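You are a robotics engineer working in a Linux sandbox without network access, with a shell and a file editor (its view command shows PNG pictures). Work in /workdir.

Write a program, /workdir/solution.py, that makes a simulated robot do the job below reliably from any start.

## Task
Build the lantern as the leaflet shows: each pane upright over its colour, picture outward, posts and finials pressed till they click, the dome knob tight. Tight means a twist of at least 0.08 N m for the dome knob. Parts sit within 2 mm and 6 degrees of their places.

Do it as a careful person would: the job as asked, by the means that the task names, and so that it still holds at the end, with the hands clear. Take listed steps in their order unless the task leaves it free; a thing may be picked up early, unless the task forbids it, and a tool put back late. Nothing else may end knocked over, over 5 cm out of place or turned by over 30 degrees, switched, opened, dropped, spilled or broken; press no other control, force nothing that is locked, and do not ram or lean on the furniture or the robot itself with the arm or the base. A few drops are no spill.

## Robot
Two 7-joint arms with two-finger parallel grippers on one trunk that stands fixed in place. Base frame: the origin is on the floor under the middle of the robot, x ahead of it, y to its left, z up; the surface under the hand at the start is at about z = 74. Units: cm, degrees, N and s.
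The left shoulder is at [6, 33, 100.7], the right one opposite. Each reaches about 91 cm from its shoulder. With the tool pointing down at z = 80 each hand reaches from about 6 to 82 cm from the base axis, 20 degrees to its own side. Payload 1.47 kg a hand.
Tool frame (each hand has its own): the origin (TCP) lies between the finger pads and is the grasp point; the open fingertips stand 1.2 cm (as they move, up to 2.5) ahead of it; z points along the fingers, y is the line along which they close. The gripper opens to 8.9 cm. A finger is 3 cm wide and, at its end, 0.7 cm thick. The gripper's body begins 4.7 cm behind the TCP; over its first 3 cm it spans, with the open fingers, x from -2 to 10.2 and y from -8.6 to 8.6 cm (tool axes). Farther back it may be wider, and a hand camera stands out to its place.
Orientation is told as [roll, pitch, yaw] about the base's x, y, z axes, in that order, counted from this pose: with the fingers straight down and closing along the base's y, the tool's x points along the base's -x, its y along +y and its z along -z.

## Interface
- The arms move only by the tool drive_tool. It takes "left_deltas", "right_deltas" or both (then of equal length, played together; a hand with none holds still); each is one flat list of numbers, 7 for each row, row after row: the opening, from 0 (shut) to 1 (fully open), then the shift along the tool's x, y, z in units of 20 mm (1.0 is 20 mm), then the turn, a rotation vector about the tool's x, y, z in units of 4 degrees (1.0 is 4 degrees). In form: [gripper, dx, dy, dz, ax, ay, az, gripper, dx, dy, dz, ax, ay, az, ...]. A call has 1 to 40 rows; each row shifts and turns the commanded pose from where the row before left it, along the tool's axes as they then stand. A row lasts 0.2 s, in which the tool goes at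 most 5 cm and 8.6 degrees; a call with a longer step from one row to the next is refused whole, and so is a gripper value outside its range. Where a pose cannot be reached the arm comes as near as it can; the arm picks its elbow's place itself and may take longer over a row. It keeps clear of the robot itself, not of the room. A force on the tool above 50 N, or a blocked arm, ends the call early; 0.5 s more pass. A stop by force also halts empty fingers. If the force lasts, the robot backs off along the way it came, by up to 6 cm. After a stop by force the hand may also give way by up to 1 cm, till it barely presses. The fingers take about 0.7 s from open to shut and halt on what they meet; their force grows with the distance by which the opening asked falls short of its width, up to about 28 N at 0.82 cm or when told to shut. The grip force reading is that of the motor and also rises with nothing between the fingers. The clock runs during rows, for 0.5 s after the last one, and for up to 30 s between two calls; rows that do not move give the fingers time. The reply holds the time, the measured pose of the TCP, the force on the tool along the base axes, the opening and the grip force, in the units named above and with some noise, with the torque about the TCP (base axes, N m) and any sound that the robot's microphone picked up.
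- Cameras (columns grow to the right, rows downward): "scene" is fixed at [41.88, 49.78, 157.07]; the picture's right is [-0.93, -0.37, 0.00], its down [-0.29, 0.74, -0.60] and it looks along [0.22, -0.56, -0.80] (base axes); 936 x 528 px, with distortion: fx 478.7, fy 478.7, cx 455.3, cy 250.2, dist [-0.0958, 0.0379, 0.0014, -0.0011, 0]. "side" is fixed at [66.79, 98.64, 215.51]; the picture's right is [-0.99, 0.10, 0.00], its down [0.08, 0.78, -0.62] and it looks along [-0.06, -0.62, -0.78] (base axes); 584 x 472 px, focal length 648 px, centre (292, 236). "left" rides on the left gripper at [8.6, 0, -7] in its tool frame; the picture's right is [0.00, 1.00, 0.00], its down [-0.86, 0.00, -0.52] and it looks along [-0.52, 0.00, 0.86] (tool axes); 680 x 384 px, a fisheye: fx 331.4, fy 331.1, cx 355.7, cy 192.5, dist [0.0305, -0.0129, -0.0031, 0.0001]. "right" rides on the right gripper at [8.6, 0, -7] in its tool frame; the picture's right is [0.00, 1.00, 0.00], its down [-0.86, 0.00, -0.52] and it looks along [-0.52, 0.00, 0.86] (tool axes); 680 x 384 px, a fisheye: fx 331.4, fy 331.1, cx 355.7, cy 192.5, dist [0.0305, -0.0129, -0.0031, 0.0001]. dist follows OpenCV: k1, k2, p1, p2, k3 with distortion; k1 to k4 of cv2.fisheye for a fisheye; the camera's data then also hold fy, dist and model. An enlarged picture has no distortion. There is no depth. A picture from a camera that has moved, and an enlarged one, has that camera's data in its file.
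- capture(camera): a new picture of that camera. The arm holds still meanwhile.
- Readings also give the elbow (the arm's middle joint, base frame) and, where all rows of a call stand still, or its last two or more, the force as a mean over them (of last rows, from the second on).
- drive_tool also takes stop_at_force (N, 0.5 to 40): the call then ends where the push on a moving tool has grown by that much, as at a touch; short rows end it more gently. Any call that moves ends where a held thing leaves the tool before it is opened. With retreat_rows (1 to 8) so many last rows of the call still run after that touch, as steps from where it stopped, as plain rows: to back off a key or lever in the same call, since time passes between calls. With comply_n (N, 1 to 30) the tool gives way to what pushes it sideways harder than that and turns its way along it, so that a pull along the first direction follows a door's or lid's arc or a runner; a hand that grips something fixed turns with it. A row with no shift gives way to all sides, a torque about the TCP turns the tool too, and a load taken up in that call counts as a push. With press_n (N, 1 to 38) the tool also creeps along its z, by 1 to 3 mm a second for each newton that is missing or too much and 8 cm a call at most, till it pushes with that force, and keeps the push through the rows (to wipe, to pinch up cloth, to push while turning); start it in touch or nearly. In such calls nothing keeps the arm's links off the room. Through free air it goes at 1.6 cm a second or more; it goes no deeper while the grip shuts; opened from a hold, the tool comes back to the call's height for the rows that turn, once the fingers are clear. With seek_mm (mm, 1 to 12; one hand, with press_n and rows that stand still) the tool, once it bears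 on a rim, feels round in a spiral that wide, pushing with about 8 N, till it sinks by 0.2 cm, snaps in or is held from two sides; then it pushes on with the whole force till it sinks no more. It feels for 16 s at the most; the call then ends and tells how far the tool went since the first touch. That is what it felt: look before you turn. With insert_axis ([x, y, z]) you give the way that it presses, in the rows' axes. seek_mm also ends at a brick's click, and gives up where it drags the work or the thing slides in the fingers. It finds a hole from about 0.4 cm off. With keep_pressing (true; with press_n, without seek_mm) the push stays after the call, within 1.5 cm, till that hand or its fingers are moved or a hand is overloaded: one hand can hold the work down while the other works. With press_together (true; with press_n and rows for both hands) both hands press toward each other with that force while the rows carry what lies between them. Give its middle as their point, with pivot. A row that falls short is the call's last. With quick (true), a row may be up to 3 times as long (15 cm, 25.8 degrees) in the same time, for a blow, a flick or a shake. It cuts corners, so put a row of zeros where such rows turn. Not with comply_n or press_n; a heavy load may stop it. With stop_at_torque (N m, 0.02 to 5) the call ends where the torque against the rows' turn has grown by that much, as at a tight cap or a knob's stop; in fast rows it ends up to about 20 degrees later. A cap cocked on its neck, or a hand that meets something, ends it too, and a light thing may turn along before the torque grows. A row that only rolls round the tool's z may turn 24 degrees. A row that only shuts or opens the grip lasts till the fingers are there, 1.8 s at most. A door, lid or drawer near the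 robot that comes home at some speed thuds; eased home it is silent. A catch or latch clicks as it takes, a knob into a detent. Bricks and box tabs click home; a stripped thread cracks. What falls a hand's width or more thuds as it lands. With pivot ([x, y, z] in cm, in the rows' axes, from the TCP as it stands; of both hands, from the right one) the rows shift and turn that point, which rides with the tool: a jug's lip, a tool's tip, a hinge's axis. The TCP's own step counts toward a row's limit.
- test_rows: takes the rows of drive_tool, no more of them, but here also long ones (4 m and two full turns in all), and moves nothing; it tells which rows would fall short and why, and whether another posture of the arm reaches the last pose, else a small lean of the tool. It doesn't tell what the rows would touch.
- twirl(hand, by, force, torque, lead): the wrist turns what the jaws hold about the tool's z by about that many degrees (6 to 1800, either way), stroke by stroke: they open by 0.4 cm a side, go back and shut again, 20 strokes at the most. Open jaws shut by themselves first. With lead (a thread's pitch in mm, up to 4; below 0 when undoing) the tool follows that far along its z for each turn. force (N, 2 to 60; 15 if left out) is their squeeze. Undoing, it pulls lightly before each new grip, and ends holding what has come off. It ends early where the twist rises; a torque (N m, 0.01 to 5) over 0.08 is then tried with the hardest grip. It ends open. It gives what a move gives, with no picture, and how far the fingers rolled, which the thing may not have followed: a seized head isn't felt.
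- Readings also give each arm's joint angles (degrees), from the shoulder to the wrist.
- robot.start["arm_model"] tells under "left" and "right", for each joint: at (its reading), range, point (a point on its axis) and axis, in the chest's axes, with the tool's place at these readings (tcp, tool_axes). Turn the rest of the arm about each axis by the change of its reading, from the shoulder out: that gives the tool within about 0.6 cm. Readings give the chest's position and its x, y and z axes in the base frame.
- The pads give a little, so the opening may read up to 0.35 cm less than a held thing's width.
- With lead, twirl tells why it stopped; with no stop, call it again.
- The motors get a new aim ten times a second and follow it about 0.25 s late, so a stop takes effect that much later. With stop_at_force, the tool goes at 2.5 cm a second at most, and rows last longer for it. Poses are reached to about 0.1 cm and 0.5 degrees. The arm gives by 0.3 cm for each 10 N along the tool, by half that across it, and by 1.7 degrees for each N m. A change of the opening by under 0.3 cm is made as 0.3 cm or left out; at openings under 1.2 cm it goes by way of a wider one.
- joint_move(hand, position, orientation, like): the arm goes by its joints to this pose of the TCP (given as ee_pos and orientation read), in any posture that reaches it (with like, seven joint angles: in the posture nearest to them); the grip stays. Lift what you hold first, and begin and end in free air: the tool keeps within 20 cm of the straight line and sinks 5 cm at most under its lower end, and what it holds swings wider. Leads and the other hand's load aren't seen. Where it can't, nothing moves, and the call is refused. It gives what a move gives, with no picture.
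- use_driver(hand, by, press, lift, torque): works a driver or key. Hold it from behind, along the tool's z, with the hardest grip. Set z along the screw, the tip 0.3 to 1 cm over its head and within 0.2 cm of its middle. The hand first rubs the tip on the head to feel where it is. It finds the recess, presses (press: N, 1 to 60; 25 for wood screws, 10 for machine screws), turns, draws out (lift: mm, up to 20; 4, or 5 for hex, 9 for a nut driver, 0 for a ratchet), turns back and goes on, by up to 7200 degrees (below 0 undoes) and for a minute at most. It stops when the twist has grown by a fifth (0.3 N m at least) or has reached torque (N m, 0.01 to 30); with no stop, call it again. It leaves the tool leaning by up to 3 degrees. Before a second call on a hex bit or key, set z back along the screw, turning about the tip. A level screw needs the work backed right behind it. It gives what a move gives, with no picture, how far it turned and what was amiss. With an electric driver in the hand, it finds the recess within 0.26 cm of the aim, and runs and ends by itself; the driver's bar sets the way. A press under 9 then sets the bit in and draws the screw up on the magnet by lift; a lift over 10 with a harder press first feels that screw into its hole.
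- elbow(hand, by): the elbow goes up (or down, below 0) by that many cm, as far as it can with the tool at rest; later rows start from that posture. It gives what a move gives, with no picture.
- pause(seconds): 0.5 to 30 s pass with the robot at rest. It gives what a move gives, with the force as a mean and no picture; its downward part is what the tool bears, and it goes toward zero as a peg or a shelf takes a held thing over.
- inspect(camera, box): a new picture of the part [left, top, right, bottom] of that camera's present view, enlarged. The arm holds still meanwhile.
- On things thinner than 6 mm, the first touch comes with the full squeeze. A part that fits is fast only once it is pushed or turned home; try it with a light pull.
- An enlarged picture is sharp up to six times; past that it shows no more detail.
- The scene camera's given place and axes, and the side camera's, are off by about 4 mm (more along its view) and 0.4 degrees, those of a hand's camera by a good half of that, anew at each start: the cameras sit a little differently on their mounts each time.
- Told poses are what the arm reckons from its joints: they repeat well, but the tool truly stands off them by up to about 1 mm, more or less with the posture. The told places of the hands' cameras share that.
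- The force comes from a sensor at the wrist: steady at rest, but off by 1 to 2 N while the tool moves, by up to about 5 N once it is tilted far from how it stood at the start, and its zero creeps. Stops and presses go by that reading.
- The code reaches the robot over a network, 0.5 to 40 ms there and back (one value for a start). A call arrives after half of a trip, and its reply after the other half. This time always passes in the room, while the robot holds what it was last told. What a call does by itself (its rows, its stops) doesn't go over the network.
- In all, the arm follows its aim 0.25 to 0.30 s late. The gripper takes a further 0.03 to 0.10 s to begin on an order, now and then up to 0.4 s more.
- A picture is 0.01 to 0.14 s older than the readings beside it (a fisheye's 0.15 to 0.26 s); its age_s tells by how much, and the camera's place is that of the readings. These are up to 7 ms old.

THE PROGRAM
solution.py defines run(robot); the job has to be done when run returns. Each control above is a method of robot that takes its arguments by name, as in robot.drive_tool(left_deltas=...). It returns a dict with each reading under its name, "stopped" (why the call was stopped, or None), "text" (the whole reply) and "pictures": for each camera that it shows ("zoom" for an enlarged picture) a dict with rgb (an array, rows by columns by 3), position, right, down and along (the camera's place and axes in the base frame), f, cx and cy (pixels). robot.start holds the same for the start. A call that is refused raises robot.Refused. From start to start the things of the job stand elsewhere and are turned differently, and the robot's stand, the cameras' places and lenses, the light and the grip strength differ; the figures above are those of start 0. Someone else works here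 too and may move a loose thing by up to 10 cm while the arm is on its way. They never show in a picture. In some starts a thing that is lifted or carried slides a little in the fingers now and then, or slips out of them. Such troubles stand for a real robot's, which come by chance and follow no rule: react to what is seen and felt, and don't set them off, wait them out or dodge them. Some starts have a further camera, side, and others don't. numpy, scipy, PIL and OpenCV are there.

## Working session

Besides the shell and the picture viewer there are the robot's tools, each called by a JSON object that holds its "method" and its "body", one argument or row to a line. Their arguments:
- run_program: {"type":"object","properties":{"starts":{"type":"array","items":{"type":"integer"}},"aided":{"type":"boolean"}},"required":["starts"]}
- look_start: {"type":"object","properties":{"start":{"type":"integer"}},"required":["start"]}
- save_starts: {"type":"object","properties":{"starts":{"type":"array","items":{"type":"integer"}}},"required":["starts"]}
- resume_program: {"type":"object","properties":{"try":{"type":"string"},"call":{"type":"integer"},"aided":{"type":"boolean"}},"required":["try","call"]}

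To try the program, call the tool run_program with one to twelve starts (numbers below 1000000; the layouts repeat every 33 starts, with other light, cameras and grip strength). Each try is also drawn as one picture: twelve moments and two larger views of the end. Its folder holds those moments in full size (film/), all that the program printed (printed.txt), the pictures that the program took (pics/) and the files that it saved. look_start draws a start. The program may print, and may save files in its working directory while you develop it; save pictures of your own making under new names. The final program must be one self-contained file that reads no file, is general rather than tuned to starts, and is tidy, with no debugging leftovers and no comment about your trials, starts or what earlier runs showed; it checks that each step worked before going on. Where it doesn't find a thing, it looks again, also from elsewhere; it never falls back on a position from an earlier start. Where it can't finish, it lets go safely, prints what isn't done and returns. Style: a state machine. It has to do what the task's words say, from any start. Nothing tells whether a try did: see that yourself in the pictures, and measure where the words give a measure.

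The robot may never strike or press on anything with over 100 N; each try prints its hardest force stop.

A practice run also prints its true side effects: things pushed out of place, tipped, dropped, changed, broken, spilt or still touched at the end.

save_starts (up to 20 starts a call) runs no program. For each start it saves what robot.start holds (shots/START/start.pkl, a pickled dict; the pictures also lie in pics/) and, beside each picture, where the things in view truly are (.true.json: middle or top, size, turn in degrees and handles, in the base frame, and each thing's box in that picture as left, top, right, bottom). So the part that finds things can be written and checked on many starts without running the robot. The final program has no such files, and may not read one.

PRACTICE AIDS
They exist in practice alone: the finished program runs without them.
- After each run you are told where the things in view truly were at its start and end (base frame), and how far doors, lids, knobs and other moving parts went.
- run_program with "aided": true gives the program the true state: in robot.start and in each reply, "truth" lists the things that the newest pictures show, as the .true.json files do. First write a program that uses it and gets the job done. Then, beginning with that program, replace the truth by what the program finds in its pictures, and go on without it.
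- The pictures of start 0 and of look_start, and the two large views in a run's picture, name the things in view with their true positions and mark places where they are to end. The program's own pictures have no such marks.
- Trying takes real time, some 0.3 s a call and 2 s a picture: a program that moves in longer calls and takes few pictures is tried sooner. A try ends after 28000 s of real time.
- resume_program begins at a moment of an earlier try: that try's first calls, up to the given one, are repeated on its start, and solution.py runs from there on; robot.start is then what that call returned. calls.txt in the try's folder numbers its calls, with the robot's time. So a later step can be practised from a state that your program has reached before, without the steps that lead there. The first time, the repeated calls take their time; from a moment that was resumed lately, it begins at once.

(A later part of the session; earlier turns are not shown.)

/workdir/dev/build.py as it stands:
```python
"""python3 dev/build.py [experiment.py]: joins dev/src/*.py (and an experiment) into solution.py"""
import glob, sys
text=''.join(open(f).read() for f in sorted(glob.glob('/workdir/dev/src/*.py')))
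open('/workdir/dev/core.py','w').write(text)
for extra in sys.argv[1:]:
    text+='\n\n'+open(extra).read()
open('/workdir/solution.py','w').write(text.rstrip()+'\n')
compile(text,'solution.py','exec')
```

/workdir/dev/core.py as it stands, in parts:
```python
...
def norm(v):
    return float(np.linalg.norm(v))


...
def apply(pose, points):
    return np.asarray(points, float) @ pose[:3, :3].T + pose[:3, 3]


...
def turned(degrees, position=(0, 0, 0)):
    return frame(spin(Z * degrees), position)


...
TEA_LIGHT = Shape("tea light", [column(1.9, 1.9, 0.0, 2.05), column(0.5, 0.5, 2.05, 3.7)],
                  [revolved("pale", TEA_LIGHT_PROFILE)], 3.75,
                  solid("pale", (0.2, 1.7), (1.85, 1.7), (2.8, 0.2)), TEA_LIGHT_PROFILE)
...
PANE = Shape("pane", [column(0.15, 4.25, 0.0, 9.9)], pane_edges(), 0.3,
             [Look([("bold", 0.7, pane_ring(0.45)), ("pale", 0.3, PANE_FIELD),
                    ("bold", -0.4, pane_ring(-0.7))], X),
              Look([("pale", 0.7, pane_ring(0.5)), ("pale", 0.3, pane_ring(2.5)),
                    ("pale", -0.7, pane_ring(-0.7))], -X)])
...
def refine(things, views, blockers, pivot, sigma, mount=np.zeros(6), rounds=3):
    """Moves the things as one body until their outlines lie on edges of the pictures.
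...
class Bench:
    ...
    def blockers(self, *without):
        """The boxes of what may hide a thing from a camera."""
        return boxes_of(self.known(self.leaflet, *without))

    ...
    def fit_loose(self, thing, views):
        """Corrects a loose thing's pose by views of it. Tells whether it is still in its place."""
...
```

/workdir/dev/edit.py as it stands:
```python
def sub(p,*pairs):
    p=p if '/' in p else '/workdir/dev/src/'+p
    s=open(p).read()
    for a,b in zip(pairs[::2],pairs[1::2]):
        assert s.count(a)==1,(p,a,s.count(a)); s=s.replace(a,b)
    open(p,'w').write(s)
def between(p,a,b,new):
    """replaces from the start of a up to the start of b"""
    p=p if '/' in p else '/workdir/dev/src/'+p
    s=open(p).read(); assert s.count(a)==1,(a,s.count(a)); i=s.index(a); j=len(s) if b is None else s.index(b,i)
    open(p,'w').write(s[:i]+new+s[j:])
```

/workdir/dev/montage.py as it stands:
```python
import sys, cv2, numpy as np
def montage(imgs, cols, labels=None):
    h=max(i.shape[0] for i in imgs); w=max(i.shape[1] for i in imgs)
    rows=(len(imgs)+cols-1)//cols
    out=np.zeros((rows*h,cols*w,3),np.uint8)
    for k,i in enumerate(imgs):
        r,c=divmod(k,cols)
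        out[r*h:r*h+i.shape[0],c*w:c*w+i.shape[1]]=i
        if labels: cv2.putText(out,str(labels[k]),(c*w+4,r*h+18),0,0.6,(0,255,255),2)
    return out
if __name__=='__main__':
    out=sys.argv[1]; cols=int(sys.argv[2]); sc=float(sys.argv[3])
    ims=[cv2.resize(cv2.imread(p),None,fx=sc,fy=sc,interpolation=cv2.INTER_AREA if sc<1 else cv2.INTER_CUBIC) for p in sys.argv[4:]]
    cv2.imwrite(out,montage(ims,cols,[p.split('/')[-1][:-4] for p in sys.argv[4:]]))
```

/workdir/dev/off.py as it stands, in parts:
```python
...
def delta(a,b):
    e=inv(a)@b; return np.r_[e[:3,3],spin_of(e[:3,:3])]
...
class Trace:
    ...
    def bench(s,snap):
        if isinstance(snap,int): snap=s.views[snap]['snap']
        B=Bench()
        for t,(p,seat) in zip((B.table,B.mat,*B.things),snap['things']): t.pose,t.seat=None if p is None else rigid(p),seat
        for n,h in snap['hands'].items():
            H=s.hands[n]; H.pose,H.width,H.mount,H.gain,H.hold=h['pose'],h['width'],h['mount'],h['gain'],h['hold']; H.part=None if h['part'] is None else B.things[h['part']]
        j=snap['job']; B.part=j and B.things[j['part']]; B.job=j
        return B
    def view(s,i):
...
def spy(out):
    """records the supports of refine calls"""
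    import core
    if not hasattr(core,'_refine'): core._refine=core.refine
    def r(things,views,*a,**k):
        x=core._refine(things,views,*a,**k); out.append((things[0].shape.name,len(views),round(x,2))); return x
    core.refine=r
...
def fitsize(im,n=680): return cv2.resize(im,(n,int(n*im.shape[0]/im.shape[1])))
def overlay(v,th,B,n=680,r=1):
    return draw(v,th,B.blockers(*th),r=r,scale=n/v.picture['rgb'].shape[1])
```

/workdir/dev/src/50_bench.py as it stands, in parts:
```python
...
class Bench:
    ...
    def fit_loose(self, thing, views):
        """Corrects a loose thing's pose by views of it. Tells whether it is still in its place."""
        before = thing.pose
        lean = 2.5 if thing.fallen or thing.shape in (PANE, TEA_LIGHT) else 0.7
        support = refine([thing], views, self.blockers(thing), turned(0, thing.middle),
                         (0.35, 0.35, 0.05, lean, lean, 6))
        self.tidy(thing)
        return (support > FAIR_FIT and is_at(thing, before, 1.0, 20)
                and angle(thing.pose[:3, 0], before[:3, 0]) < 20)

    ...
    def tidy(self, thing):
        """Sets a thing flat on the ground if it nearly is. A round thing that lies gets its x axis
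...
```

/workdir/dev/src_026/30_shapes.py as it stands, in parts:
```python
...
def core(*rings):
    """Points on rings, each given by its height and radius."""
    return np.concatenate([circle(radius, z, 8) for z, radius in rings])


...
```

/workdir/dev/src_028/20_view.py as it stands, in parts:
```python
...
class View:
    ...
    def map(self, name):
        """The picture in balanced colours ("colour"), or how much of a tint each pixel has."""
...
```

```bash
cd /workdir; cat dev/src/30_shapes.py; cat /tmp/o.py; cat dev/off.py
```

```text
# ---------------------------------------------------------------------------------------------
# Models of the things. Each has its origin in the middle of its underside, and z up.
# ---------------------------------------------------------------------------------------------

@dataclass
class Look:
    """The tints that a part shows to the side that it is facing or, without that, to every side.
    Probes are (tint, weight, points); a weight below 0 asks for the tint's absence."""

    probes: list
    facing: np.ndarray = None


@dataclass(eq=False)
class Shape:
    """What a kind of thing looks like and how much room it takes. A part also has a width at which
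    it is gripped, and looks by which it is found wherever it has fallen."""

    name: str
    boxes: list
    edges: list = ()
    width: float = 0.0
    looks: list = ()
    profile: list = None

    def __post_init__(self):
        self.boxes = np.array(self.boxes)
        self.middle = self.boxes[0][:3, 3]


@dataclass(eq=False)
class Thing:
    """A thing in the room. A part that is built in has its seat, which is its pose on the base,
    and is fast unless it has yet to be pressed or screwed home."""

    shape: Shape
    pose: np.ndarray = None
    seat: np.ndarray = None
    fast: bool = True

    @property
    def boxes(self):
        return self.pose @ self.shape.boxes

    @property
    def middle(self):
        return apply(self.pose, self.shape.middle)

    @property
    def corners(self):
        cube = np.array(list(itertools.product((-1, 1), repeat=3)))
        return np.concatenate([apply(one, cube) for one in self.boxes])

    @property
    def tilt(self):
        return angle(self.pose[:3, 2], Z)

    @property
    def fallen(self):
        return self.tilt > 10

    @property
    def lies(self):
        return self.tilt > 45


def edge_samples(starts, ends, one, other, centre):
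    """Points along edges, each with the normals of the edge's two faces and the way inward."""
    samples = []
    for start, end, first, second in zip(*(np.reshape(a, (-1, 3)) for a in (starts, ends, one, other))):
        length = norm(end - start)
        count = 1 if length < 0.28 else max(4, int(np.sqrt(length) * 7))
        for share in (np.arange(count) + 0.75) / (count + 0.5):
            point = start + share * (end - start)
            samples.append([point, first, second, centre - point])
    return np.array(samples)


def loft(tint, rings):
    """The edges of a body that is spanned by rings of corners, the lowest ring first."""
    rings = np.array(rings, float)
    after = np.roll(rings, -1, 1)
    sides = after - rings
    faces = unit(np.cross(sides[:-1] + sides[1:], rings[1:] - rings[:-1]))
    cap = np.broadcast_to(Z, rings[:1].shape)
    layers = np.concatenate([-cap, faces, cap])
    return tint, edge_samples([*rings, *rings[:-1]], [*after, *rings[1:]], [*layers[:-1], *faces],
                              [*layers[1:], *np.roll(faces, 1, 1)], rings.mean((0, 1)))


def rectangle(half_x, half_y, z=0.0):
    return np.array([(-half_x, -half_y, z), (half_x, -half_y, z),
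                     (half_x, half_y, z), (-half_x, half_y, z)])


def circle(radius, z=0.0, sides=48):
    return np.array([radius * level(360 * k / sides) + z * Z for k in range(sides)])


def solid(tint, *rings):
    """The looks of a part that has this tint on rings, each given by its height and radius."""
    return [Look([(tint, 1, np.concatenate([circle(radius, z, 8) for z, radius in rings]))])]


def block(tint, half_x, half_y, bottom, top):
    return loft(tint, [rectangle(half_x, half_y, bottom), rectangle(half_x, half_y, top)])


def revolved(tint, profile):
    return loft(tint, [circle(radius, z) for z, radius in profile])


def marking(tint, corners, place):
    """The outline of a patch of colour in the plane z = 0 of the place."""
    starts = apply(place, corners + 0.01 * Z)
    ends, normal = np.roll(starts, -1, 0), place[:3, 2]
    outward = 1e-3 * unit(np.cross(ends - starts, normal))
    return tint, edge_samples(starts, ends, outward + normal, outward - normal, starts.mean(0))


def turned(degrees, position=(0, 0, 0)):
    return frame(spin(Z * degrees), position)


SIDES = {"blue": 0, "green": 90, "red": 180, "yellow": 270}
QUARTERS = [turned(degrees) for degrees in SIDES.values()]
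CORNER = 4.7
MAT_THICKNESS = 0.8

MAT = Shape("mat", [column(16.6, 34.1, 0.0, MAT_THICKNESS)],
            [marking("mat", rectangle(16.0, 33.5), turned(0, Z * MAT_THICKNESS))])
TABLE = Shape("table", [column(90.0, 120.0, -5.0, 0.0)])
LANTERN = Shape("lantern", [column(6.3, 6.3, 0.0, 15.5)])
LEAFLET = Shape("leaflet", [frame(spin(Y * 15)) @ box((-0.5, -23, 0), (14, 23, 32))])
POST_RACK = Shape("post rack", [column(2.4, 10.4, 0.0, 1.5)], [block("wood", 2.4, 10.4, 0.0, 1.5)])
PANE_RACK = Shape("pane rack", [column(2.6, 10.8, 0.0, 0.6), box((0.3, -10.8, 0), (1.4, 10.8, 2.2)),
                                box((-1.4, -10.8, 0), (-0.3, 10.8, 2.2))],
                  [block("wood", 2.6, 10.8, 0.0, 0.6)])

BASE = Shape("base", [column(6.2, 6.2, 0.0, 2.0)],
             [marking(tint, rectangle(0.456, 3.5), turned(side) @ turned(0, (5.5, 0, 2.0)))
              for tint, side in SIDES.items()])

TEA_LIGHT_PROFILE = [(0.0, 1.9), (2.05, 1.9)]
TEA_LIGHT = Shape("tea light", [column(1.9, 1.9, 0.0, 2.05), column(0.5, 0.5, 2.05, 3.7)],
                  [revolved("pale", TEA_LIGHT_PROFILE)], 3.75,
                  solid("pale", (0.2, 1.7), (1.85, 1.7), (2.8, 0.2)), TEA_LIGHT_PROFILE)


def post_edges():
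    """The outline of a post, without the ends of its grooves, and that of its tenon."""
    _, body = loft("gold", [rectangle(half, half, z) for z, half in ((0, 0.8), (9.85, 0.8), (10, 0.72))])
    _, tenon = block("wood", 0.55, 0.55, -0.9, 0.0)
    return [("gold", body[np.abs(body[:, 0, :2]).min(1) > 0.3]), ("wood", tenon[tenon[:, 0, 2] < -0.1])]


POST = Shape("post", [column(0.8, 0.8, 0.0, 10.0), column(0.55, 0.55, -0.9, 0.0)], post_edges(), 1.6,
             solid("gold", (0.3, 0.6), (2.5, 0.6), (7.5, 0.6), (9.7, 0.6)))


def pane_edges():
    """The outline of a pane, those of its four narrow faces, and that of its picture's field."""
    end = frame(np.column_stack([X, -Z, Y]), (0, 4.25, 4.95))
    field = np.array([(2.97, 1.05, 0), (2.97, 6.4, 0), (2.3, 7.45, 0), (0.85, 8.3, 0), (0, 9.1, 0)])
    return [block(None, 0.15, 4.25, 0.0, 9.9),
            marking("pale", np.concatenate([field, field[-2::-1] * (-1, 1, 1)]),
                    frame(np.column_stack([Y, Z, X]), X * 0.15)),
            *(marking("pale", rectangle(0.15, half), flip @ place) for flip in FLIPS[::2]
              for half, place in ((4.25, turned(0, Z * 9.9)), (4.95, end)))]


def pane_ring(inset):
    """Points that are so far inside the outline of a pane."""
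    return along_sides(np.roll(rectangle(4.25 - inset, 4.95 - inset), 1, 1) + Z * 4.95, 6)


# A pane's picture faces along x. Its border has the pane's colour, the field within is cream.
FLIPS = [frame(spin(axis * 180), Z * 4.95) @ turned(0, -Z * 4.95) for axis in (0 * X, Z, X, Y)]
PANE_BORDER = [(0.15, side * y, z) for side in (-1, 1)
               for y, z in ((3.9, 3.5), (3.9, 6.5), (2.7, 8.4), (2.2, 8.7), (3.4, 9.0))]
PANE_FIELD = [(0.15, side * y, z) for side in (-1, 1) for y, z in ((2.5, 1.5), (2.0, 1.4), (2.2, 6.6))]
PANE = Shape("pane", [column(0.15, 4.25, 0.0, 9.9)], pane_edges(), 0.3,
             [Look([("bold", 0.7, pane_ring(0.45)), ("pale", 0.3, PANE_FIELD),
                    ("bold", -0.4, pane_ring(-0.7))], X),
              Look([("pale", 0.7, pane_ring(0.5)), ("pale", 0.3, pane_ring(2.5)),
                    ("pale", -0.7, pane_ring(-0.7))], -X)])
PANE_HUES = {"green": (-0.5, 0.85, -0.35), "blue": (-0.65, -0.1, 0.75), "red": (0.8, -0.45, -0.35),
             "yellow": (0.5, 0.3, -0.8)}

ROOF = Shape("roof", [column(6.2, 6.2, 0.8, 1.4), column(3.7, 3.7, 0.0, 0.8), column(3.0, 3.0, 1.4, 3.0),
                      column(1.7, 1.7, 3.0, 4.6), column(0.3, 0.3, 4.6, 5.6),
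                      *(quarter @ turned(0, (CORNER, CORNER, 0)) @ column(0.25, 0.25, 1.4, 2.2)
                        for quarter in QUARTERS)],
             [block("red", 6.2, 6.2, 0.8, 1.4),
              *(marking("yellow", circle(0.25, sides=8), quarter @ turned(0, (4.66, y, 1.4)))
                for quarter in QUARTERS for y in (-1.82, 1.82))], 3.4,
             [Look([("red", 0.75, along_sides(rectangle(5.7, 5.7, 1.1), 6)),
                    ("red", 0.25, circle(1.3, 4.2, 8))])])

FINIAL_PROFILE = [(0.0, 0.78), (0.1, 0.85), (0.55, 0.85), (1.0, 0.85), (1.2, 0.9), (1.45, 0.84),
                  (1.7, 0.72), (1.95, 0.57), (2.22, 0.36), (2.45, 0.19), (2.68, 0.11), (2.8, 0.08)]
FINIAL = Shape("finial", [column(0.85, 0.85, 0.0, 1.9), column(0.4, 0.4, 1.9, 2.8)],
               [revolved("gold", FINIAL_PROFILE)], 1.75,
               solid("gold", (0.15, 0.7), (1.3, 0.7), (2.3, 0.1)), FINIAL_PROFILE)

KNOB_PROFILE = [(0.0, 1.3), (0.1, 1.37), (1.5, 1.37), (1.75, 1.4), (2.05, 1.3), (2.5, 1.0),
                (2.9, 0.7), (3.25, 0.3), (3.6, 0.17), (3.8, 0.1)]
KNOB = Shape("dome knob", [column(1.37, 1.37, 0.0, 2.6), column(0.7, 0.7, 2.6, 3.8)],
             [revolved("gold", KNOB_PROFILE)], 2.8,
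             solid("gold", (0.15, 1.2), (1.8, 1.2), (3.1, 0.2)), KNOB_PROFILE)
import sys; sys.path.insert(0,'/workdir/dev')
from off import *
ims=[]
for a in sys.argv[1:]:
    if '/' in a: T=Trace(a); continue
    i=int(a); B=T.bench(min(i+1,len(T.views)-1)); v=T.view(i); im=overlay(v,[t for t in B.known() if t.shape.edges],B,560); cv2.putText(im,f'{i} {T.views[i]["snap"]["state"]}',(5,20),0,0.7,(0,255,255),2); ims.append(im)
cv2.imwrite('view/a.png',montage(ims,3))
"""offline helpers"""
import sys,pickle,json,glob,time; sys.path.insert(0,'/workdir/dev')
from core import *
from montage import montage
np.set_printoptions(precision=3,suppress=True,linewidth=200)
class FH:
    def __init__(s,name,pose,mount=None,opening=8.9): s.name=name; s.side=1 if name=='left' else -1; s.pose=pose; s.mount=np.eye(4) if mount is None else mount; s.width=opening; s.gain=np.ones(3); s.part=None
def loadkeep(path):
    d=pickle.load(open(path,'rb')); hands={}; out=[]
    for v in d['views']:
        if v['hand']:
            h=hands.setdefault(v['hand'],FH(v['hand'],v['tool'],v['mount'])); h.pose=v['tool']; h.width=v.get('opening') or 0.0
            if v.get('gain') is not None: h.gain=v['gain']
            w=View(v['data'],h); w.tag=v.get('tag'); w.rgb=v['data']['rgb']; w.width=h.width; out.append(w)
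    d['hands']=hands
    return out,d
def draw(v,things,blockers=NO_BOXES,im=None,col=(255,0,255),r=1,scale=1):
    if im is None: im=cv2.resize(v.picture['rgb'][:,:,::-1],None,fx=scale,fy=scale,interpolation=cv2.INTER_CUBIC)
    for t in things:
        others=[o.boxes for o in things if o is not t]
        for tint,pts,n,px in outline(t,v,np.concatenate([blockers,*others])):
            for u in (v.pixels(pts)+.5)*scale-.5: cv2.circle(im,(int(round(u[0]*16)),int(round(u[1]*16))),int(16*r),col,-1,cv2.LINE_AA,4)
    return im
def delta(a,b):
    e=inv(a)@b; return np.r_[e[:3,3],spin_of(e[:3,:3])]
def orth(v,O,e1,e2,a,b,ppc,grid=0.5):
    A=np.arange(a[0],a[1],1/ppc)+0.5/ppc; B=np.arange(b[0],b[1],1/ppc)+0.5/ppc
    G=np.asarray(O,float)+A[None,:,None]*e1+B[:,None,None]*e2
    px=v.pixels(G); im=sample(v.picture['rgb'],px)[:,:,::-1].copy(); im[~v.shows(px,0)]=0
    for g in np.arange(np.ceil(a[0]/grid)*grid,a[1],grid): im[::3,min(im.shape[1]-1,int((g-a[0])*ppc))]=(255,255,0) if abs(g)>1e-6 else (255,0,255)
    for g in np.arange(np.ceil(b[0]/grid)*grid,b[1],grid): im[min(im.shape[0]-1,int((g-b[0])*ppc)),::3]=(255,255,0) if abs(g)>1e-6 else (255,0,255)
    return im
class Trace:
    def __init__(s,folder):
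        s.folder=folder; d=pickle.load(open(f'{folder}/keep/trace.pkl','rb')); s.views=d['views']; s.last=d['last']; s.index={}
        for f in sorted(glob.glob(f'{folder}/pics/*.json')):
            if f.endswith('.true.json'): continue
            j=json.load(open(f)); s.index.setdefault(s.key(j),[]).append(f[:-5]+'.png')
        s.hands={n:FH(n,np.eye(4)) for n in('left','right')}
    def key(s,j): return (j['f'],j['cx'],j['cy'],j.get('age_s'),*np.round(j['position'],2))
    def bench(s,snap):
        if isinstance(snap,int): snap=s.views[snap]['snap']
        B=Bench()
        for t,(p,seat) in zip((B.table,B.mat,*B.things),snap['things']): t.pose,t.seat=None if p is None else rigid(p),seat
        for n,h in snap['hands'].items():
            H=s.hands[n]; H.pose,H.width,H.mount,H.gain,H.hold=h['pose'],h['width'],h['mount'],h['gain'],h['hold']; H.part=None if h['part'] is None else B.things[h['part']]
        j=snap['job']; B.part=j and B.things[j['part']]; B.job=j
        return B
    def view(s,i):
        v=s.views[i]; h=v['snap']['hands'][v['hand']]; H=s.hands[v['hand']]; keep=H.pose,H.width,H.part
        H.pose,H.width=h['pose'],h['width']; H.part=None if h['part'] is None else Thing(Bench().things[h['part']].shape,h['pose']@h['hold'])
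        pic={**v['data'],'rgb':cv2.imread(s.index[s.key(v['data'])][0])[:,:,::-1].copy()}
        if 'model' not in pic:
            j=v['snap']['job']; focal=v.get('focal') or FINEST*norm(apply(h['pose'],LENS[:3,3])-apply(v['snap']['things'][2+j['part']][0],(0,0,1))) if j else 1e9
            pic=reduced(pic,focal)
        w=View(pic,H); H.pose,H.width,H.part=keep
        return w

def spy(out):
    """records the supports of refine calls"""
    import core
    if not hasattr(core,'_refine'): core._refine=core.refine
    def r(things,views,*a,**k):
        x=core._refine(things,views,*a,**k); out.append((things[0].shape.name,len(views),round(x,2))); return x
    core.refine=r
def joins(T): return [i for i,v in enumerate(T.views[:-1]) if v['snap']['state']=='join' and v['hand']==v['snap']['job']['hand'] and T.views[i+1]['hand']!=v['hand']]
def replay_join(T,i):
    B=T.bench(i); own,other=T.view(i),T.view(i+1); h=own.hand; other.fingers=h.pose@gripper(h.width); before=B.part.pose; out=[]; spy(out)
    try: B.fit_held(h,B.align(own,other))
    except Trouble as e: out.append(str(e))
    return B,own,other,before,out
def fitsize(im,n=680): return cv2.resize(im,(n,int(n*im.shape[0]/im.shape[1])))
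def overlay(v,th,B,n=680,r=1):
    return draw(v,th,B.blockers(*th),r=r,scale=n/v.picture['rgb'].shape[1])
```

```bash
cd /workdir; grep -n -E "v2[6-9]|v3[0-9]|v4[0-1]|pick:|choose:" runs/031_start411/keep/log.txt | grep -v "test:" | cut -c1-170 | head -40; python3 /tmp/o.py runs/031_start411 30 39
```

```text
(no output)
```

View /workdir/view/a.png

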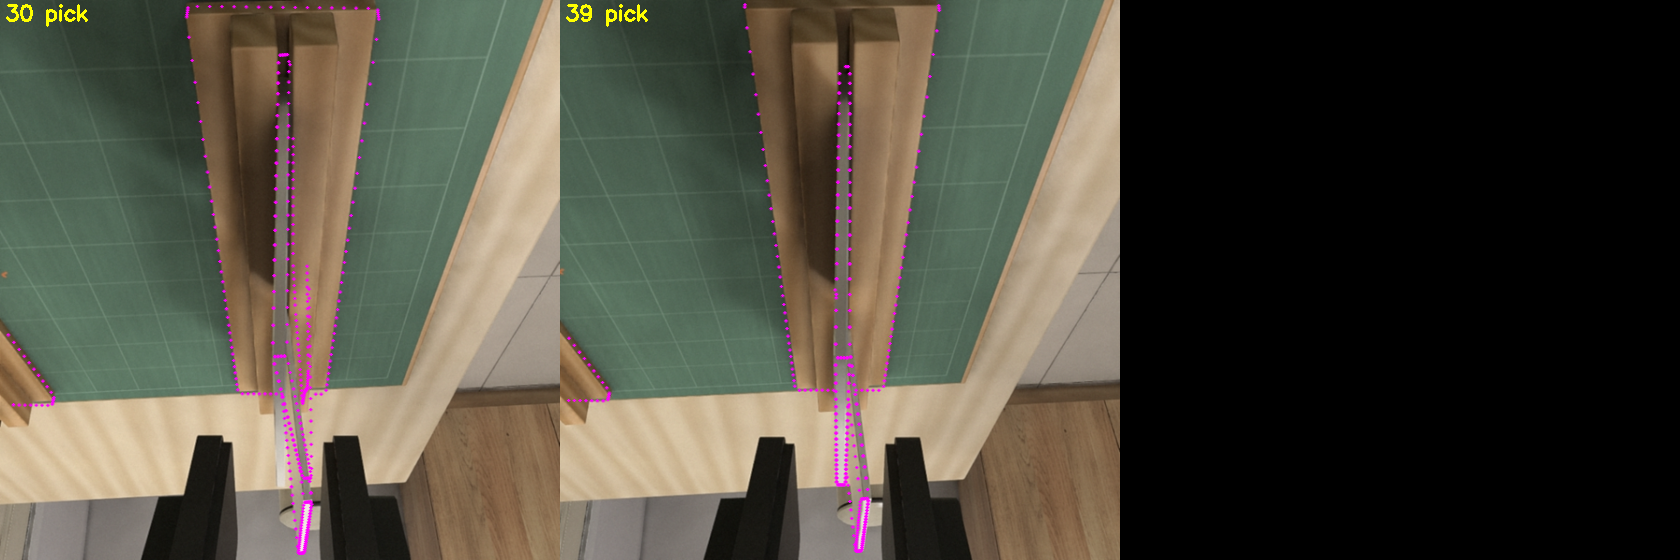

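```bash
cd /workdir; cat > /tmp/f.py <<'E'
import sys; sys.path.insert(0,'/workdir/dev')
from off import *
T=Trace(sys.argv[1]); ims=[]
for i in map(int,sys.argv[2:]):
    B=T.bench(i); v=T.view(i); p=B.part; before=p.pose; out=[]; spy(out)
    a=overlay(v,[p],B,520)
    ok=B.fit_loose(p,[v]); print(i,ok,out,delta(before,p.pose),p.middle,p.tilt)
    b=overlay(v,[p],B,520)
    m=cv2.cvtColor((np.clip(v.map('pale'),0,1)*255).astype(np.uint8),cv2.COLOR_GRAY2BGR)
    ims+=[a,b,fitsize(m,520)]
cv2.imwrite('view/a.png',montage(ims,3))
E
python3 /tmp/f.py runs/031_start411 30 39; cat dev/src/20_view.py; tail -30 runs/031_start411/keep/log.txt | cut -c1-160
```

```text
30 False [('pane', 1, 0.3)] [ 0.404  0.561 -0.035  1.957 -0.066  6.019] [52.72  12.237 80.304] 4.1579312598849825
39 False [('pane', 1, 0.32)] [ 0.403  0.438 -0.044 -2.056  0.07   5.764] [52.724 12.017 80.316] 4.024557500325774


# ---------------------------------------------------------------------------------------------
# Pictures
# ---------------------------------------------------------------------------------------------

FINEST = 36  # pixels per cm; the models are no truer than that
MAT_COLOUR = np.array([0.79, 1.0, 0.83])
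CREAM = np.array([0.355, 0.34, 0.305])
BOLD = ("gold", "red", "green", "blue")

# How much a pixel has of each tint, from its channels as shares of the brightest one.
TINTS = {
    "gold": lambda r, g, b, light: ramp(np.minimum(r, g) - b - 0.35 * abs(r - g), 0.18, 0.28),
    "yellow": lambda r, g, b, light: ramp(np.minimum(r, g) - b, 0.1, 0.2) * ramp(g, 0.66, 0.76),
    "red": lambda r, g, b, light: ramp(r - g - 1.5 * np.maximum(g - b, 0), 0.22, 0.38),
    "blue": lambda r, g, b, light: ramp(b - r, 0.15, 0.3) * ramp(b - g, 0.0, 0.1),
    "green": lambda r, g, b, light: ramp(g - r, 0.25, 0.36) * ramp(g - b, 0.0, 0.1),
    "wood": lambda r, g, b, light: ramp(r - b, 0.08, 0.16) * ramp(r - g, 0.36, 0.26),
    "mat": lambda r, g, b, light: ramp(g - r, 0.03, 0.1) * ramp(g - b, 0.0, 0.05),
    "pale": lambda r, g, b, light: (ramp(np.ptp([r, g, b], 0), 0.3, 0.2) * ramp(g - r, 0.1, 0.04)
                                    * ramp(light, 0.15, 0.25)),
    "white": lambda r, g, b, light: ramp(np.ptp([r, g, b], 0), 0.15, 0.07) * ramp(light, 0.25, 0.4),
    "bold": lambda *pixel: np.max([TINTS[tint](*pixel) for tint in BOLD], 0),
}


class View:
    """A picture by a hand's camera. The camera's pose is corrected by the hand's mount."""

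    def __init__(self, picture, hand):
        self.picture, self.hand, self.tool = picture, hand, hand.pose
        self.fingers = self.tool @ gripper(hand.width)[:SEEN_BOXES]
        self.load = hand.part.boxes if hand.part else NO_BOXES
        self.maps = {}

    @property
    def pose(self):
        return self.tool @ LENS @ self.hand.mount

    @property
    def eye(self):
        return self.pose[:3, 3]

    def map(self, name):
        """The picture in balanced colours ("colour"), or how much of a tint each pixel has."""
        if name == "colour" and name not in self.maps:
            smooth = cv2.GaussianBlur(self.picture["rgb"].astype(np.float32), (0, 0), 0.8)
            gain = self.hand.gain.astype(np.float32)
            self.maps[name] = np.minimum(smooth * gain / 255, gain.min())
        elif name not in self.maps:
            light = self.map("colour").max(-1)
            shares = np.moveaxis(self.map("colour"), -1, 0) / (light + 0.04)
            self.maps[name] = TINTS[name](*shares, light)
        return self.maps[name]

    def pixels(self, points):
        return lens_pixels(self.picture, apply(inv(self.pose), points))

    def shows(self, pixels, margin):
        size = np.array(self.picture["rgb"].shape[1::-1])
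        return ((pixels >= margin) & (pixels <= size - 1 - margin)).all(-1)

    def hues(self, points, blockers):
        """How the colour differs from cream at those of the points that the picture shows."""
        pixels = self.pixels(points)
        colours = sample(self.map("colour"), pixels[None])[0]
        covered = hidden(self.eye, points, np.concatenate([self.fingers, blockers]))
        hues = colours / (colours.sum(1, keepdims=True) + 1e-6) - CREAM
        return hues[self.shows(pixels, 2) & ~covered]

    def painted(self, boxes):
        """An image with the height of the highest box's top wherever the picture shows a box."""
        ring = along_sides([(-1, -1), (1, -1), (1, 1), (-1, 1)], 6)
        faces = [np.insert(ring, axis, side, axis=1) for axis in range(3) for side in (-1, 1)]
        image = np.zeros(self.picture["rgb"].shape[:2], np.float32)
        for one in sorted(boxes[:, None], key=lambda one: heights(one)[1]):
            for face in self.pixels(apply(one[0], faces)):
                cv2.fillPoly(image, [np.round(face).astype(np.int32)], heights(one)[1])
        return image


def along_sides(corners, count):
    """So many points on each side of a polygon."""
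    corners = np.array(corners, float)
    points = np.linspace(corners, np.roll(corners, -1, 0), count, endpoint=False, axis=1)
    return points.reshape(-1, corners.shape[-1])


def lens_pixels(camera, points):
    """Pixel coordinates of points that are given in the camera's own axes."""
    x, y, z = np.moveaxis(points, -1, 0)
    radius = np.hypot(x, y) + 1e-9
    theta = np.arctan2(radius, z)
    if camera.get("model") == "fisheye":
        bent = theta * np.polyval([*camera["dist"][::-1], 1.0], np.minimum(theta, 1.3) ** 2)
    else:
        bent = np.tan(np.minimum(theta, 1.45))
    return np.stack([camera["cx"] + camera["f"] * x * bent / radius,
                     camera["cy"] + camera.get("fy", camera["f"]) * y * bent / radius], -1)


def sample(image, pixels, border=cv2.BORDER_REPLICATE):
    """The image's values at a grid of pixel coordinates."""
    return cv2.remap(image, pixels.astype(np.float32), None, cv2.INTER_LINEAR, borderMode=border)


def white_balance(views):
    """The gains that give the mat its known colour in these pictures of one camera."""
    pixels = np.concatenate([view.picture["rgb"].reshape(-1, 3) for view in views]).astype(float)
    greenish = pixels[(pixels[:, 1] > 1.07 * pixels[:, [0, 2]].max(1)) & (pixels[:, 1] > 50)]
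    if len(greenish) < 1000:
        raise Trouble("the mat is not to be seen")
    colour = np.median(greenish, 0)
    return MAT_COLOUR * colour[1] / colour


def reduced(picture, focal):
    """The picture scaled down to this focal length, if its own is longer."""
    scale = min(1.0, focal / picture["f"])
    rgb = cv2.resize(picture["rgb"], None, fx=scale, fy=scale, interpolation=cv2.INTER_AREA)
    return {"rgb": rgb, "f": picture["f"] * scale,
            **{key: (picture[key] + 0.5) * scale - 0.5 for key in ("cx", "cy")}}


def snap(hand):
    return View(hand.link.call("capture", camera=hand.name)["pictures"][hand.name], hand)


def zoom(hand, points, margin=1.0):
    """An enlarged picture by the hand's camera of the points and so many cm around them."""
    camera = hand.camera
    local = apply(inv(hand.pose @ LENS @ hand.mount), np.reshape(points, (-1, 3)))
    pixels = lens_pixels(camera, local)
    pad = margin * camera["f"] / np.linalg.norm(local, axis=1).min()
    height, width = camera["rgb"].shape[:2]
    low = np.clip(pixels.min(0) - pad, 0, [width - 40, height - 40])
    high = np.clip(pixels.max(0) + pad, low + 40, [width, height])
    reply = hand.link.call("inspect", camera=hand.name, box=[int(v) for v in (*low, *high)])
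    return View(reduced(reply["pictures"]["zoom"], FINEST * local[:, 2].mean()), hand)
 196 1280.2      guess pane n2 0.29 [62.6 -2.8 78.4] t105
 196 1280.2      guess pane n4 0.33 [81.7 -0.6 74.6] t92
 196 1280.2      guess pane n2 0.33 [82.  -0.2 74.3] t92
 196 1280.2      guess pane n4 0.31 [81.6 -1.1 74.9] t94
 196 1280.2      guess pane n2 0.32 [ 81.7 -11.4  75.3] t91
 196 1280.2    survey missing ['pane'] 16s
 196 1280.2      mat [61.6, -4.0, 74.3] t0 h0 | base [64.1, -4.0, 75.7] t0 h-0 | roof [62.0, -30.1, 76.3] t2 h0 | leafle [97.8, -5.8, 87.6] t0 h8 | post r [74.2
 196 1280.2 CHOOSE [1266s]
 198 1298.9    follow left 10 rows top 106 [57.1 12.6 93.8] [-15.  21.  42. 100. -16.  64.  32.]
 198 1298.9    fly left True 15s [57.1 12.6 93.8] lean 0 cam -0 [-15.  21.  42. 100. -16.  64.  32.] slack 14.2
 199 1298.9    view 37 left f=664
 201 1303.5    follow left 16 rows top 94 [53.3 16.5 93.8] [ -9.   8.  30. 113.  -5.  60. 112.]
 201 1303.5    fly left True 3s [53.3 16.5 93.8] lean 0 cam 90 [ -9.   8.  30. 113.  -5.  60. 112.] slack 18.8
 202 1303.5    view 38 left f=562
 202 1303.5      guess pane n1 0.55 [53.1 12.6 80.3] t4
 202 1303.5      guess pane n8 0.52 [53.1 12.7 80.4] t4
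 202 1303.5      guess pane n1 0.00 [68.8 -4.  81.6] t0
 202 1303.5      guess pane n10 0.21 [55.4 10.6 89.9] t69
 202 1303.5      guess pane n4 0.37 [47.6 16.4 84.9] t90
 202 1303.5      guess pane n2 0.13 [46.2 17.1 83.5] t24
 202 1303.5      guess pane n2 0.15 [43.5 -2.7 82.2] t3
 202 1303.5      guess pane n4 0.35 [42.2 15.2 81.3] t82
 202 1303.5    found pane [53.13 12.63 80.34] tilt 4 heading 3 5.3s
 203 1303.5    plan joining pane True 4s
 203 1303.5 PICK [1295s] pane left JOIN [68.8 -4.  76.7] cost 3.6 lean 30 w 0.3
 204 1316.7    follow left 29 rows top 94 [53.7  9.1 89.7] [  4.  41.  46.  82. -45.  96. -34.]
 205 1316.7    view 39 left f=661
 205 1316.7    fit pane x1 support 0.32 [-0.4  -0.62 -0.02] [ 2.4 -0.1  5.6]
 205 1316.7 !! TROUBLE the pane is not where it was
 205 1316.7 RECOVER [1301s]
```

View /workdir/view/a.png

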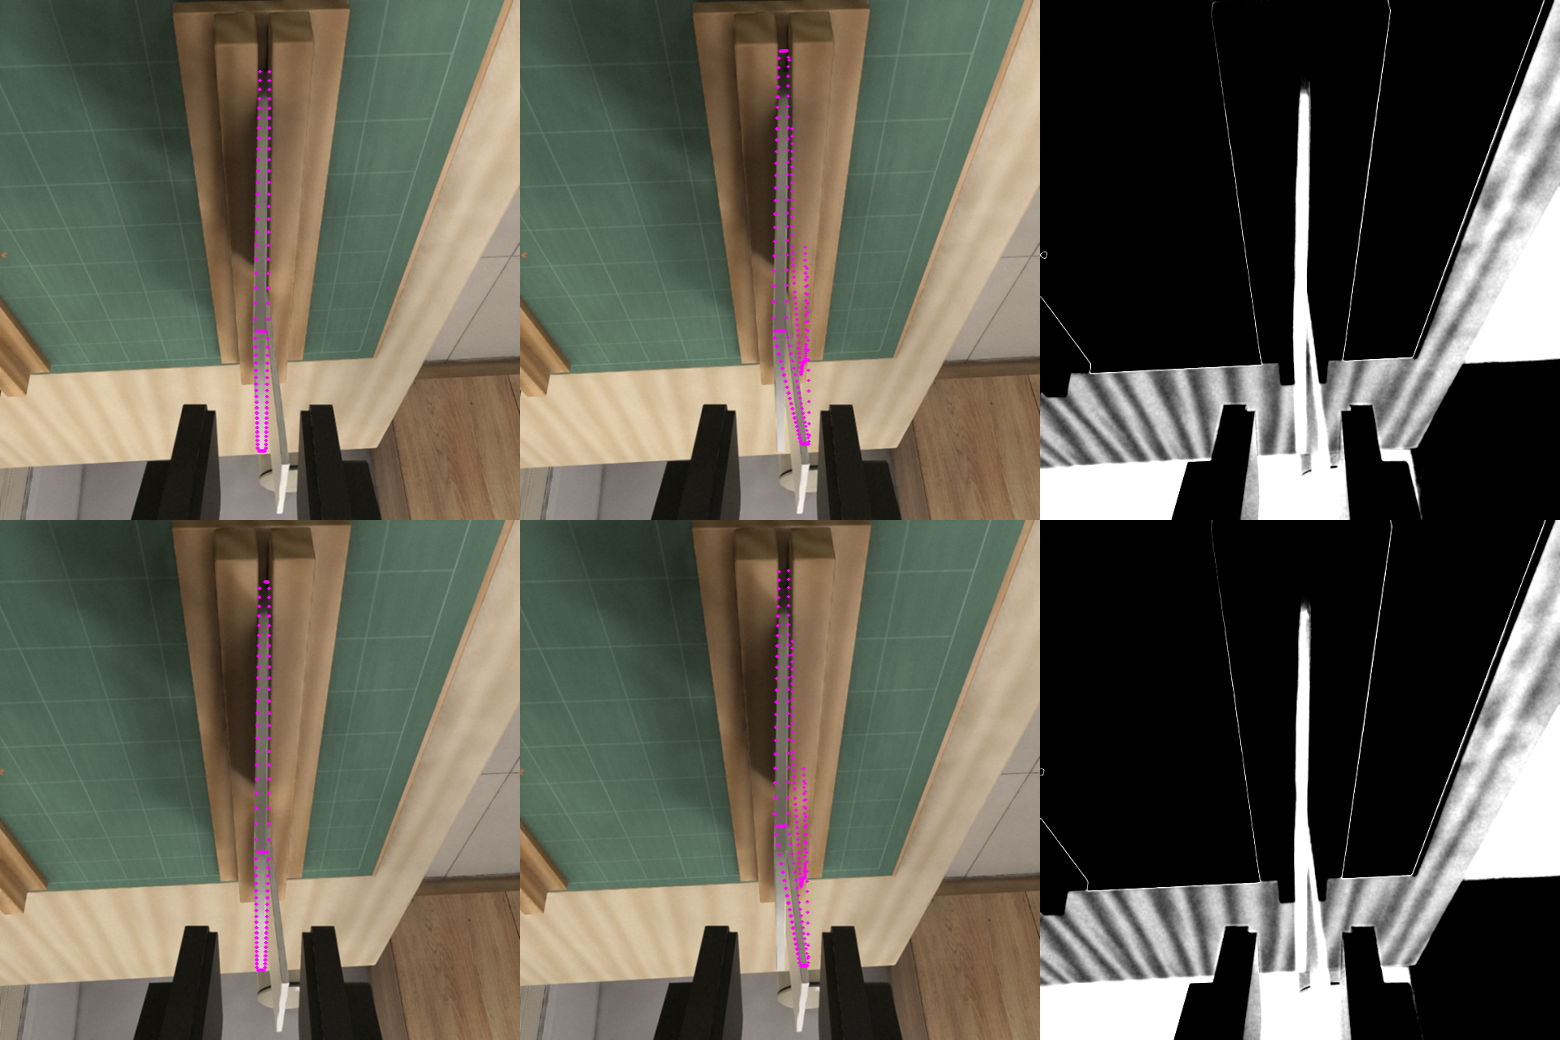

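```bash
cd /workdir; cat > /tmp/f2.py <<'E'
import sys; sys.path.insert(0,'/workdir/dev')
from off import *
import core
for folder in sys.argv[1:]:
    try: T=Trace(folder)
    except Exception as e: continue
    for i,vv in enumerate(T.views):
        if vv['snap']['state']!='pick': continue
        B=T.bench(i); p=B.part
        if p is None or p.shape is not PANE or p.pose is None: continue
        try: v=T.view(i)
        except Exception as e: continue
        before=p.pose; res=[]
        for k in (0.25,0.5,1.0):
            p.pose=before
            s=core.refine([p],[v],B.blockers(p),turned(0,p.middle),np.array((0.35,0.35,0.05,2.5,2.5,6))*k)
            d=delta(before,p.pose); res.append(f"{s:.2f} ({norm(p.middle-apply(before,PANE.middle)):.2f} {norm(d[3:]):4.1f})")
        print(folder[5:],i,*res)
E
python3 /tmp/f2.py runs/031_start411 runs/027_start4* runs/026* 2>&1 | awk '{print}' | head -70
```

```text
031_start411 16 0.69 (0.08  0.3) 0.71 (0.08  0.8) 0.71 (0.10  0.8)
031_start411 30 0.56 (0.13  0.8) 0.57 (0.16  1.0) 0.30 (0.57  6.3)
031_start411 39 0.58 (0.04  0.5) 0.58 (0.05  0.6) 0.32 (0.74  6.1)
027_start400 70 0.33 (0.24  1.4) 0.65 (0.33  2.5) 0.65 (0.33  2.4)
027_start400 76 0.32 (0.14  2.4) 0.42 (0.33  1.8) 0.37 (0.94  5.2)
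027_start400 86 0.71 (0.20  0.2) 0.70 (0.20  0.3) 0.70 (0.21  0.4)
027_start400 92 0.64 (0.21  0.5) 0.65 (0.21  0.5) 0.64 (0.20  0.5)
027_start400 98 0.34 (0.04  1.8) 0.36 (0.14  2.3) 0.36 (0.13  2.4)
027_start401 111 0.73 (0.22  1.6) 0.74 (0.22  1.7) 0.74 (0.23  1.8)
027_start401 117 0.53 (0.13  1.0) 0.53 (0.13  1.0) 0.53 (0.13  1.0)
027_start401 123 0.59 (0.13  1.0) 0.61 (0.13  1.6) 0.61 (0.13  1.7)
027_start401 129 0.60 (0.24  2.4) 0.61 (0.24  2.6) 0.61 (0.24  2.7)
027_start404 66 0.62 (0.15  1.5) 0.62 (0.15  1.5) 0.64 (0.15  1.5)
027_start404 72 0.65 (0.12  0.2) 0.65 (0.13  0.3) 0.65 (0.13  0.5)
027_start406 66 0.76 (0.11  0.6) 0.76 (0.11  0.6) 0.76 (0.11  0.6)
027_start406 72 0.76 (0.11  1.1) 0.76 (0.12  1.1) 0.76 (0.12  1.1)
027_start406 78 0.71 (0.10  0.2) 0.73 (0.09  1.6) 0.72 (0.10  1.7)
027_start406 97 0.58 (0.19  2.5) 0.58 (0.22  2.5) 0.59 (0.26  2.4)
027_start406 103 0.66 (0.12  1.0) 0.66 (0.12  1.0) 0.66 (0.12  1.0)
027_start407 54 0.72 (0.16  0.3) 0.72 (0.16  0.4) 0.71 (0.17  0.4)
027_start407 60 0.53 (0.11  1.2) 0.53 (0.11  1.2) 0.52 (0.09  1.3)
027_start407 66 0.58 (0.13  0.6) 0.60 (0.10  2.0) 0.60 (0.10  2.2)
027_start407 76 0.68 (0.03  0.5) 0.69 (0.05  0.7) 0.71 (0.09  0.7)
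027_start407 79 0.56 (0.04  0.6) 0.58 (0.08  0.6) 0.59 (0.11  0.5)
027_start407 80 0.43 (0.06  0.7) 0.46 (0.11  1.7) 0.46 (0.15  2.5)
027_start407 86 0.62 (0.10  2.3) 0.63 (0.11  2.5) 0.63 (0.13  2.5)
027_start409 54 0.69 (0.12  0.3) 0.69 (0.12  0.3) 0.68 (0.12  1.2)
027_start410 54 0.73 (0.10  0.5) 0.73 (0.10  0.5) 0.73 (0.11  0.4)
027_start410 60 0.76 (0.22  1.1) 0.76 (0.24  1.2) 0.76 (0.25  1.3)
027_start410 66 0.66 (0.14  0.4) 0.68 (0.13  1.9) 0.65 (0.13  2.1)
027_start410 72 0.58 (0.03  1.5) 0.55 (0.04  1.5) 0.56 (0.06  1.5)
027_start411 76 0.75 (0.14  0.7) 0.75 (0.14  0.7) 0.75 (0.15  0.7)
026_start333 54 0.69 (0.15  0.6) 0.69 (0.17  0.8) 0.68 (0.12  1.9)
026_start333 60 0.75 (0.17  0.7) 0.74 (0.18  1.0) 0.74 (0.18  1.1)
026_start333 66 0.66 (0.08  0.2) 0.68 (0.08  1.7) 0.68 (0.08  1.9)
026_start333 72 0.53 (0.03  1.6) 0.54 (0.03  1.8) 0.52 (0.08  1.6)
026_start335 75 0.73 (0.05  1.1) 0.73 (0.05  1.4) 0.72 (0.05  1.5)
026_start335 81 0.76 (0.21  0.6) 0.76 (0.21  0.7) 0.76 (0.21  0.7)
026_start335 87 0.65 (0.08  1.0) 0.66 (0.06  2.0) 0.65 (0.06  2.2)
026_start335 93 0.68 (0.21  1.5) 0.68 (0.21  1.6) 0.69 (0.22  2.6)
```

```bash
cd /workdir; python3 - <<'E'
import sys; sys.path.insert(0,'dev')
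from edit import *
sub('dev/src/50_bench.py','''        before = thing.pose
        lean = 2.5 if thing.fallen or thing.shape in (PANE, TEA_LIGHT) else 0.7
        support = refine([thing], views, self.blockers(thing), turned(0, thing.middle),
                         (0.35, 0.35, 0.05, lean, lean, 6))
        self.tidy(thing)
''','''        before, pivot, fits = thing.pose, turned(0, thing.middle), []
        lean = 2.5 if thing.fallen or thing.shape in (PANE, TEA_LIGHT) else 0.7
        for share in (0.5, 1.0):
            thing.pose = before
            sigma = share * np.array((0.35, 0.35, 0.05, lean, lean, 6))
            support = refine([thing], views, self.blockers(thing), pivot, sigma)
            fits.append((support, thing.pose))
        support, thing.pose = max(fits, key=lambda fit: fit[0])
        self.tidy(thing)
''')
E
python3 dev/build.py dev/exp/trace.py; python3 /tmp/f.py runs/027_start400 76 98; grep -n "TROUBLE" runs/027_start400/keep/log.txt | cut -c1-150
```

```text
76 True [('pane', 1, 0.42), ('pane', 1, 0.37)] [ 0.416  0.038  0.044  1.314 -1.169 -0.499] [58.848 12.398 80.268] 5.721903501300658
98 False [('pane', 1, 0.36), ('pane', 1, 0.36)] [ 0.186 -0.25   0.039 -1.526 -1.826 -0.046] [58.753 22.835 80.493] 3.03732908239056
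75:  74  167.9 !! TROUBLE the tea light slipped out of the fingers
431: 527  871.7 !! TROUBLE the pane is not where it was
574: 659 1109.7 !! TROUBLE the pane is not where it was
606: 686 1139.1 !! TROUBLE a hand cannot get to where it sees the table
609: 689 1146.9 !! TROUBLE joint_move was refused: it found no way there; nothing moved
612: 692 1150.2 !! TROUBLE joint_move was refused: it found no way there; nothing moved
615: 695 1152.8 !! TROUBLE joint_move was refused: it found no way there; nothing moved
```

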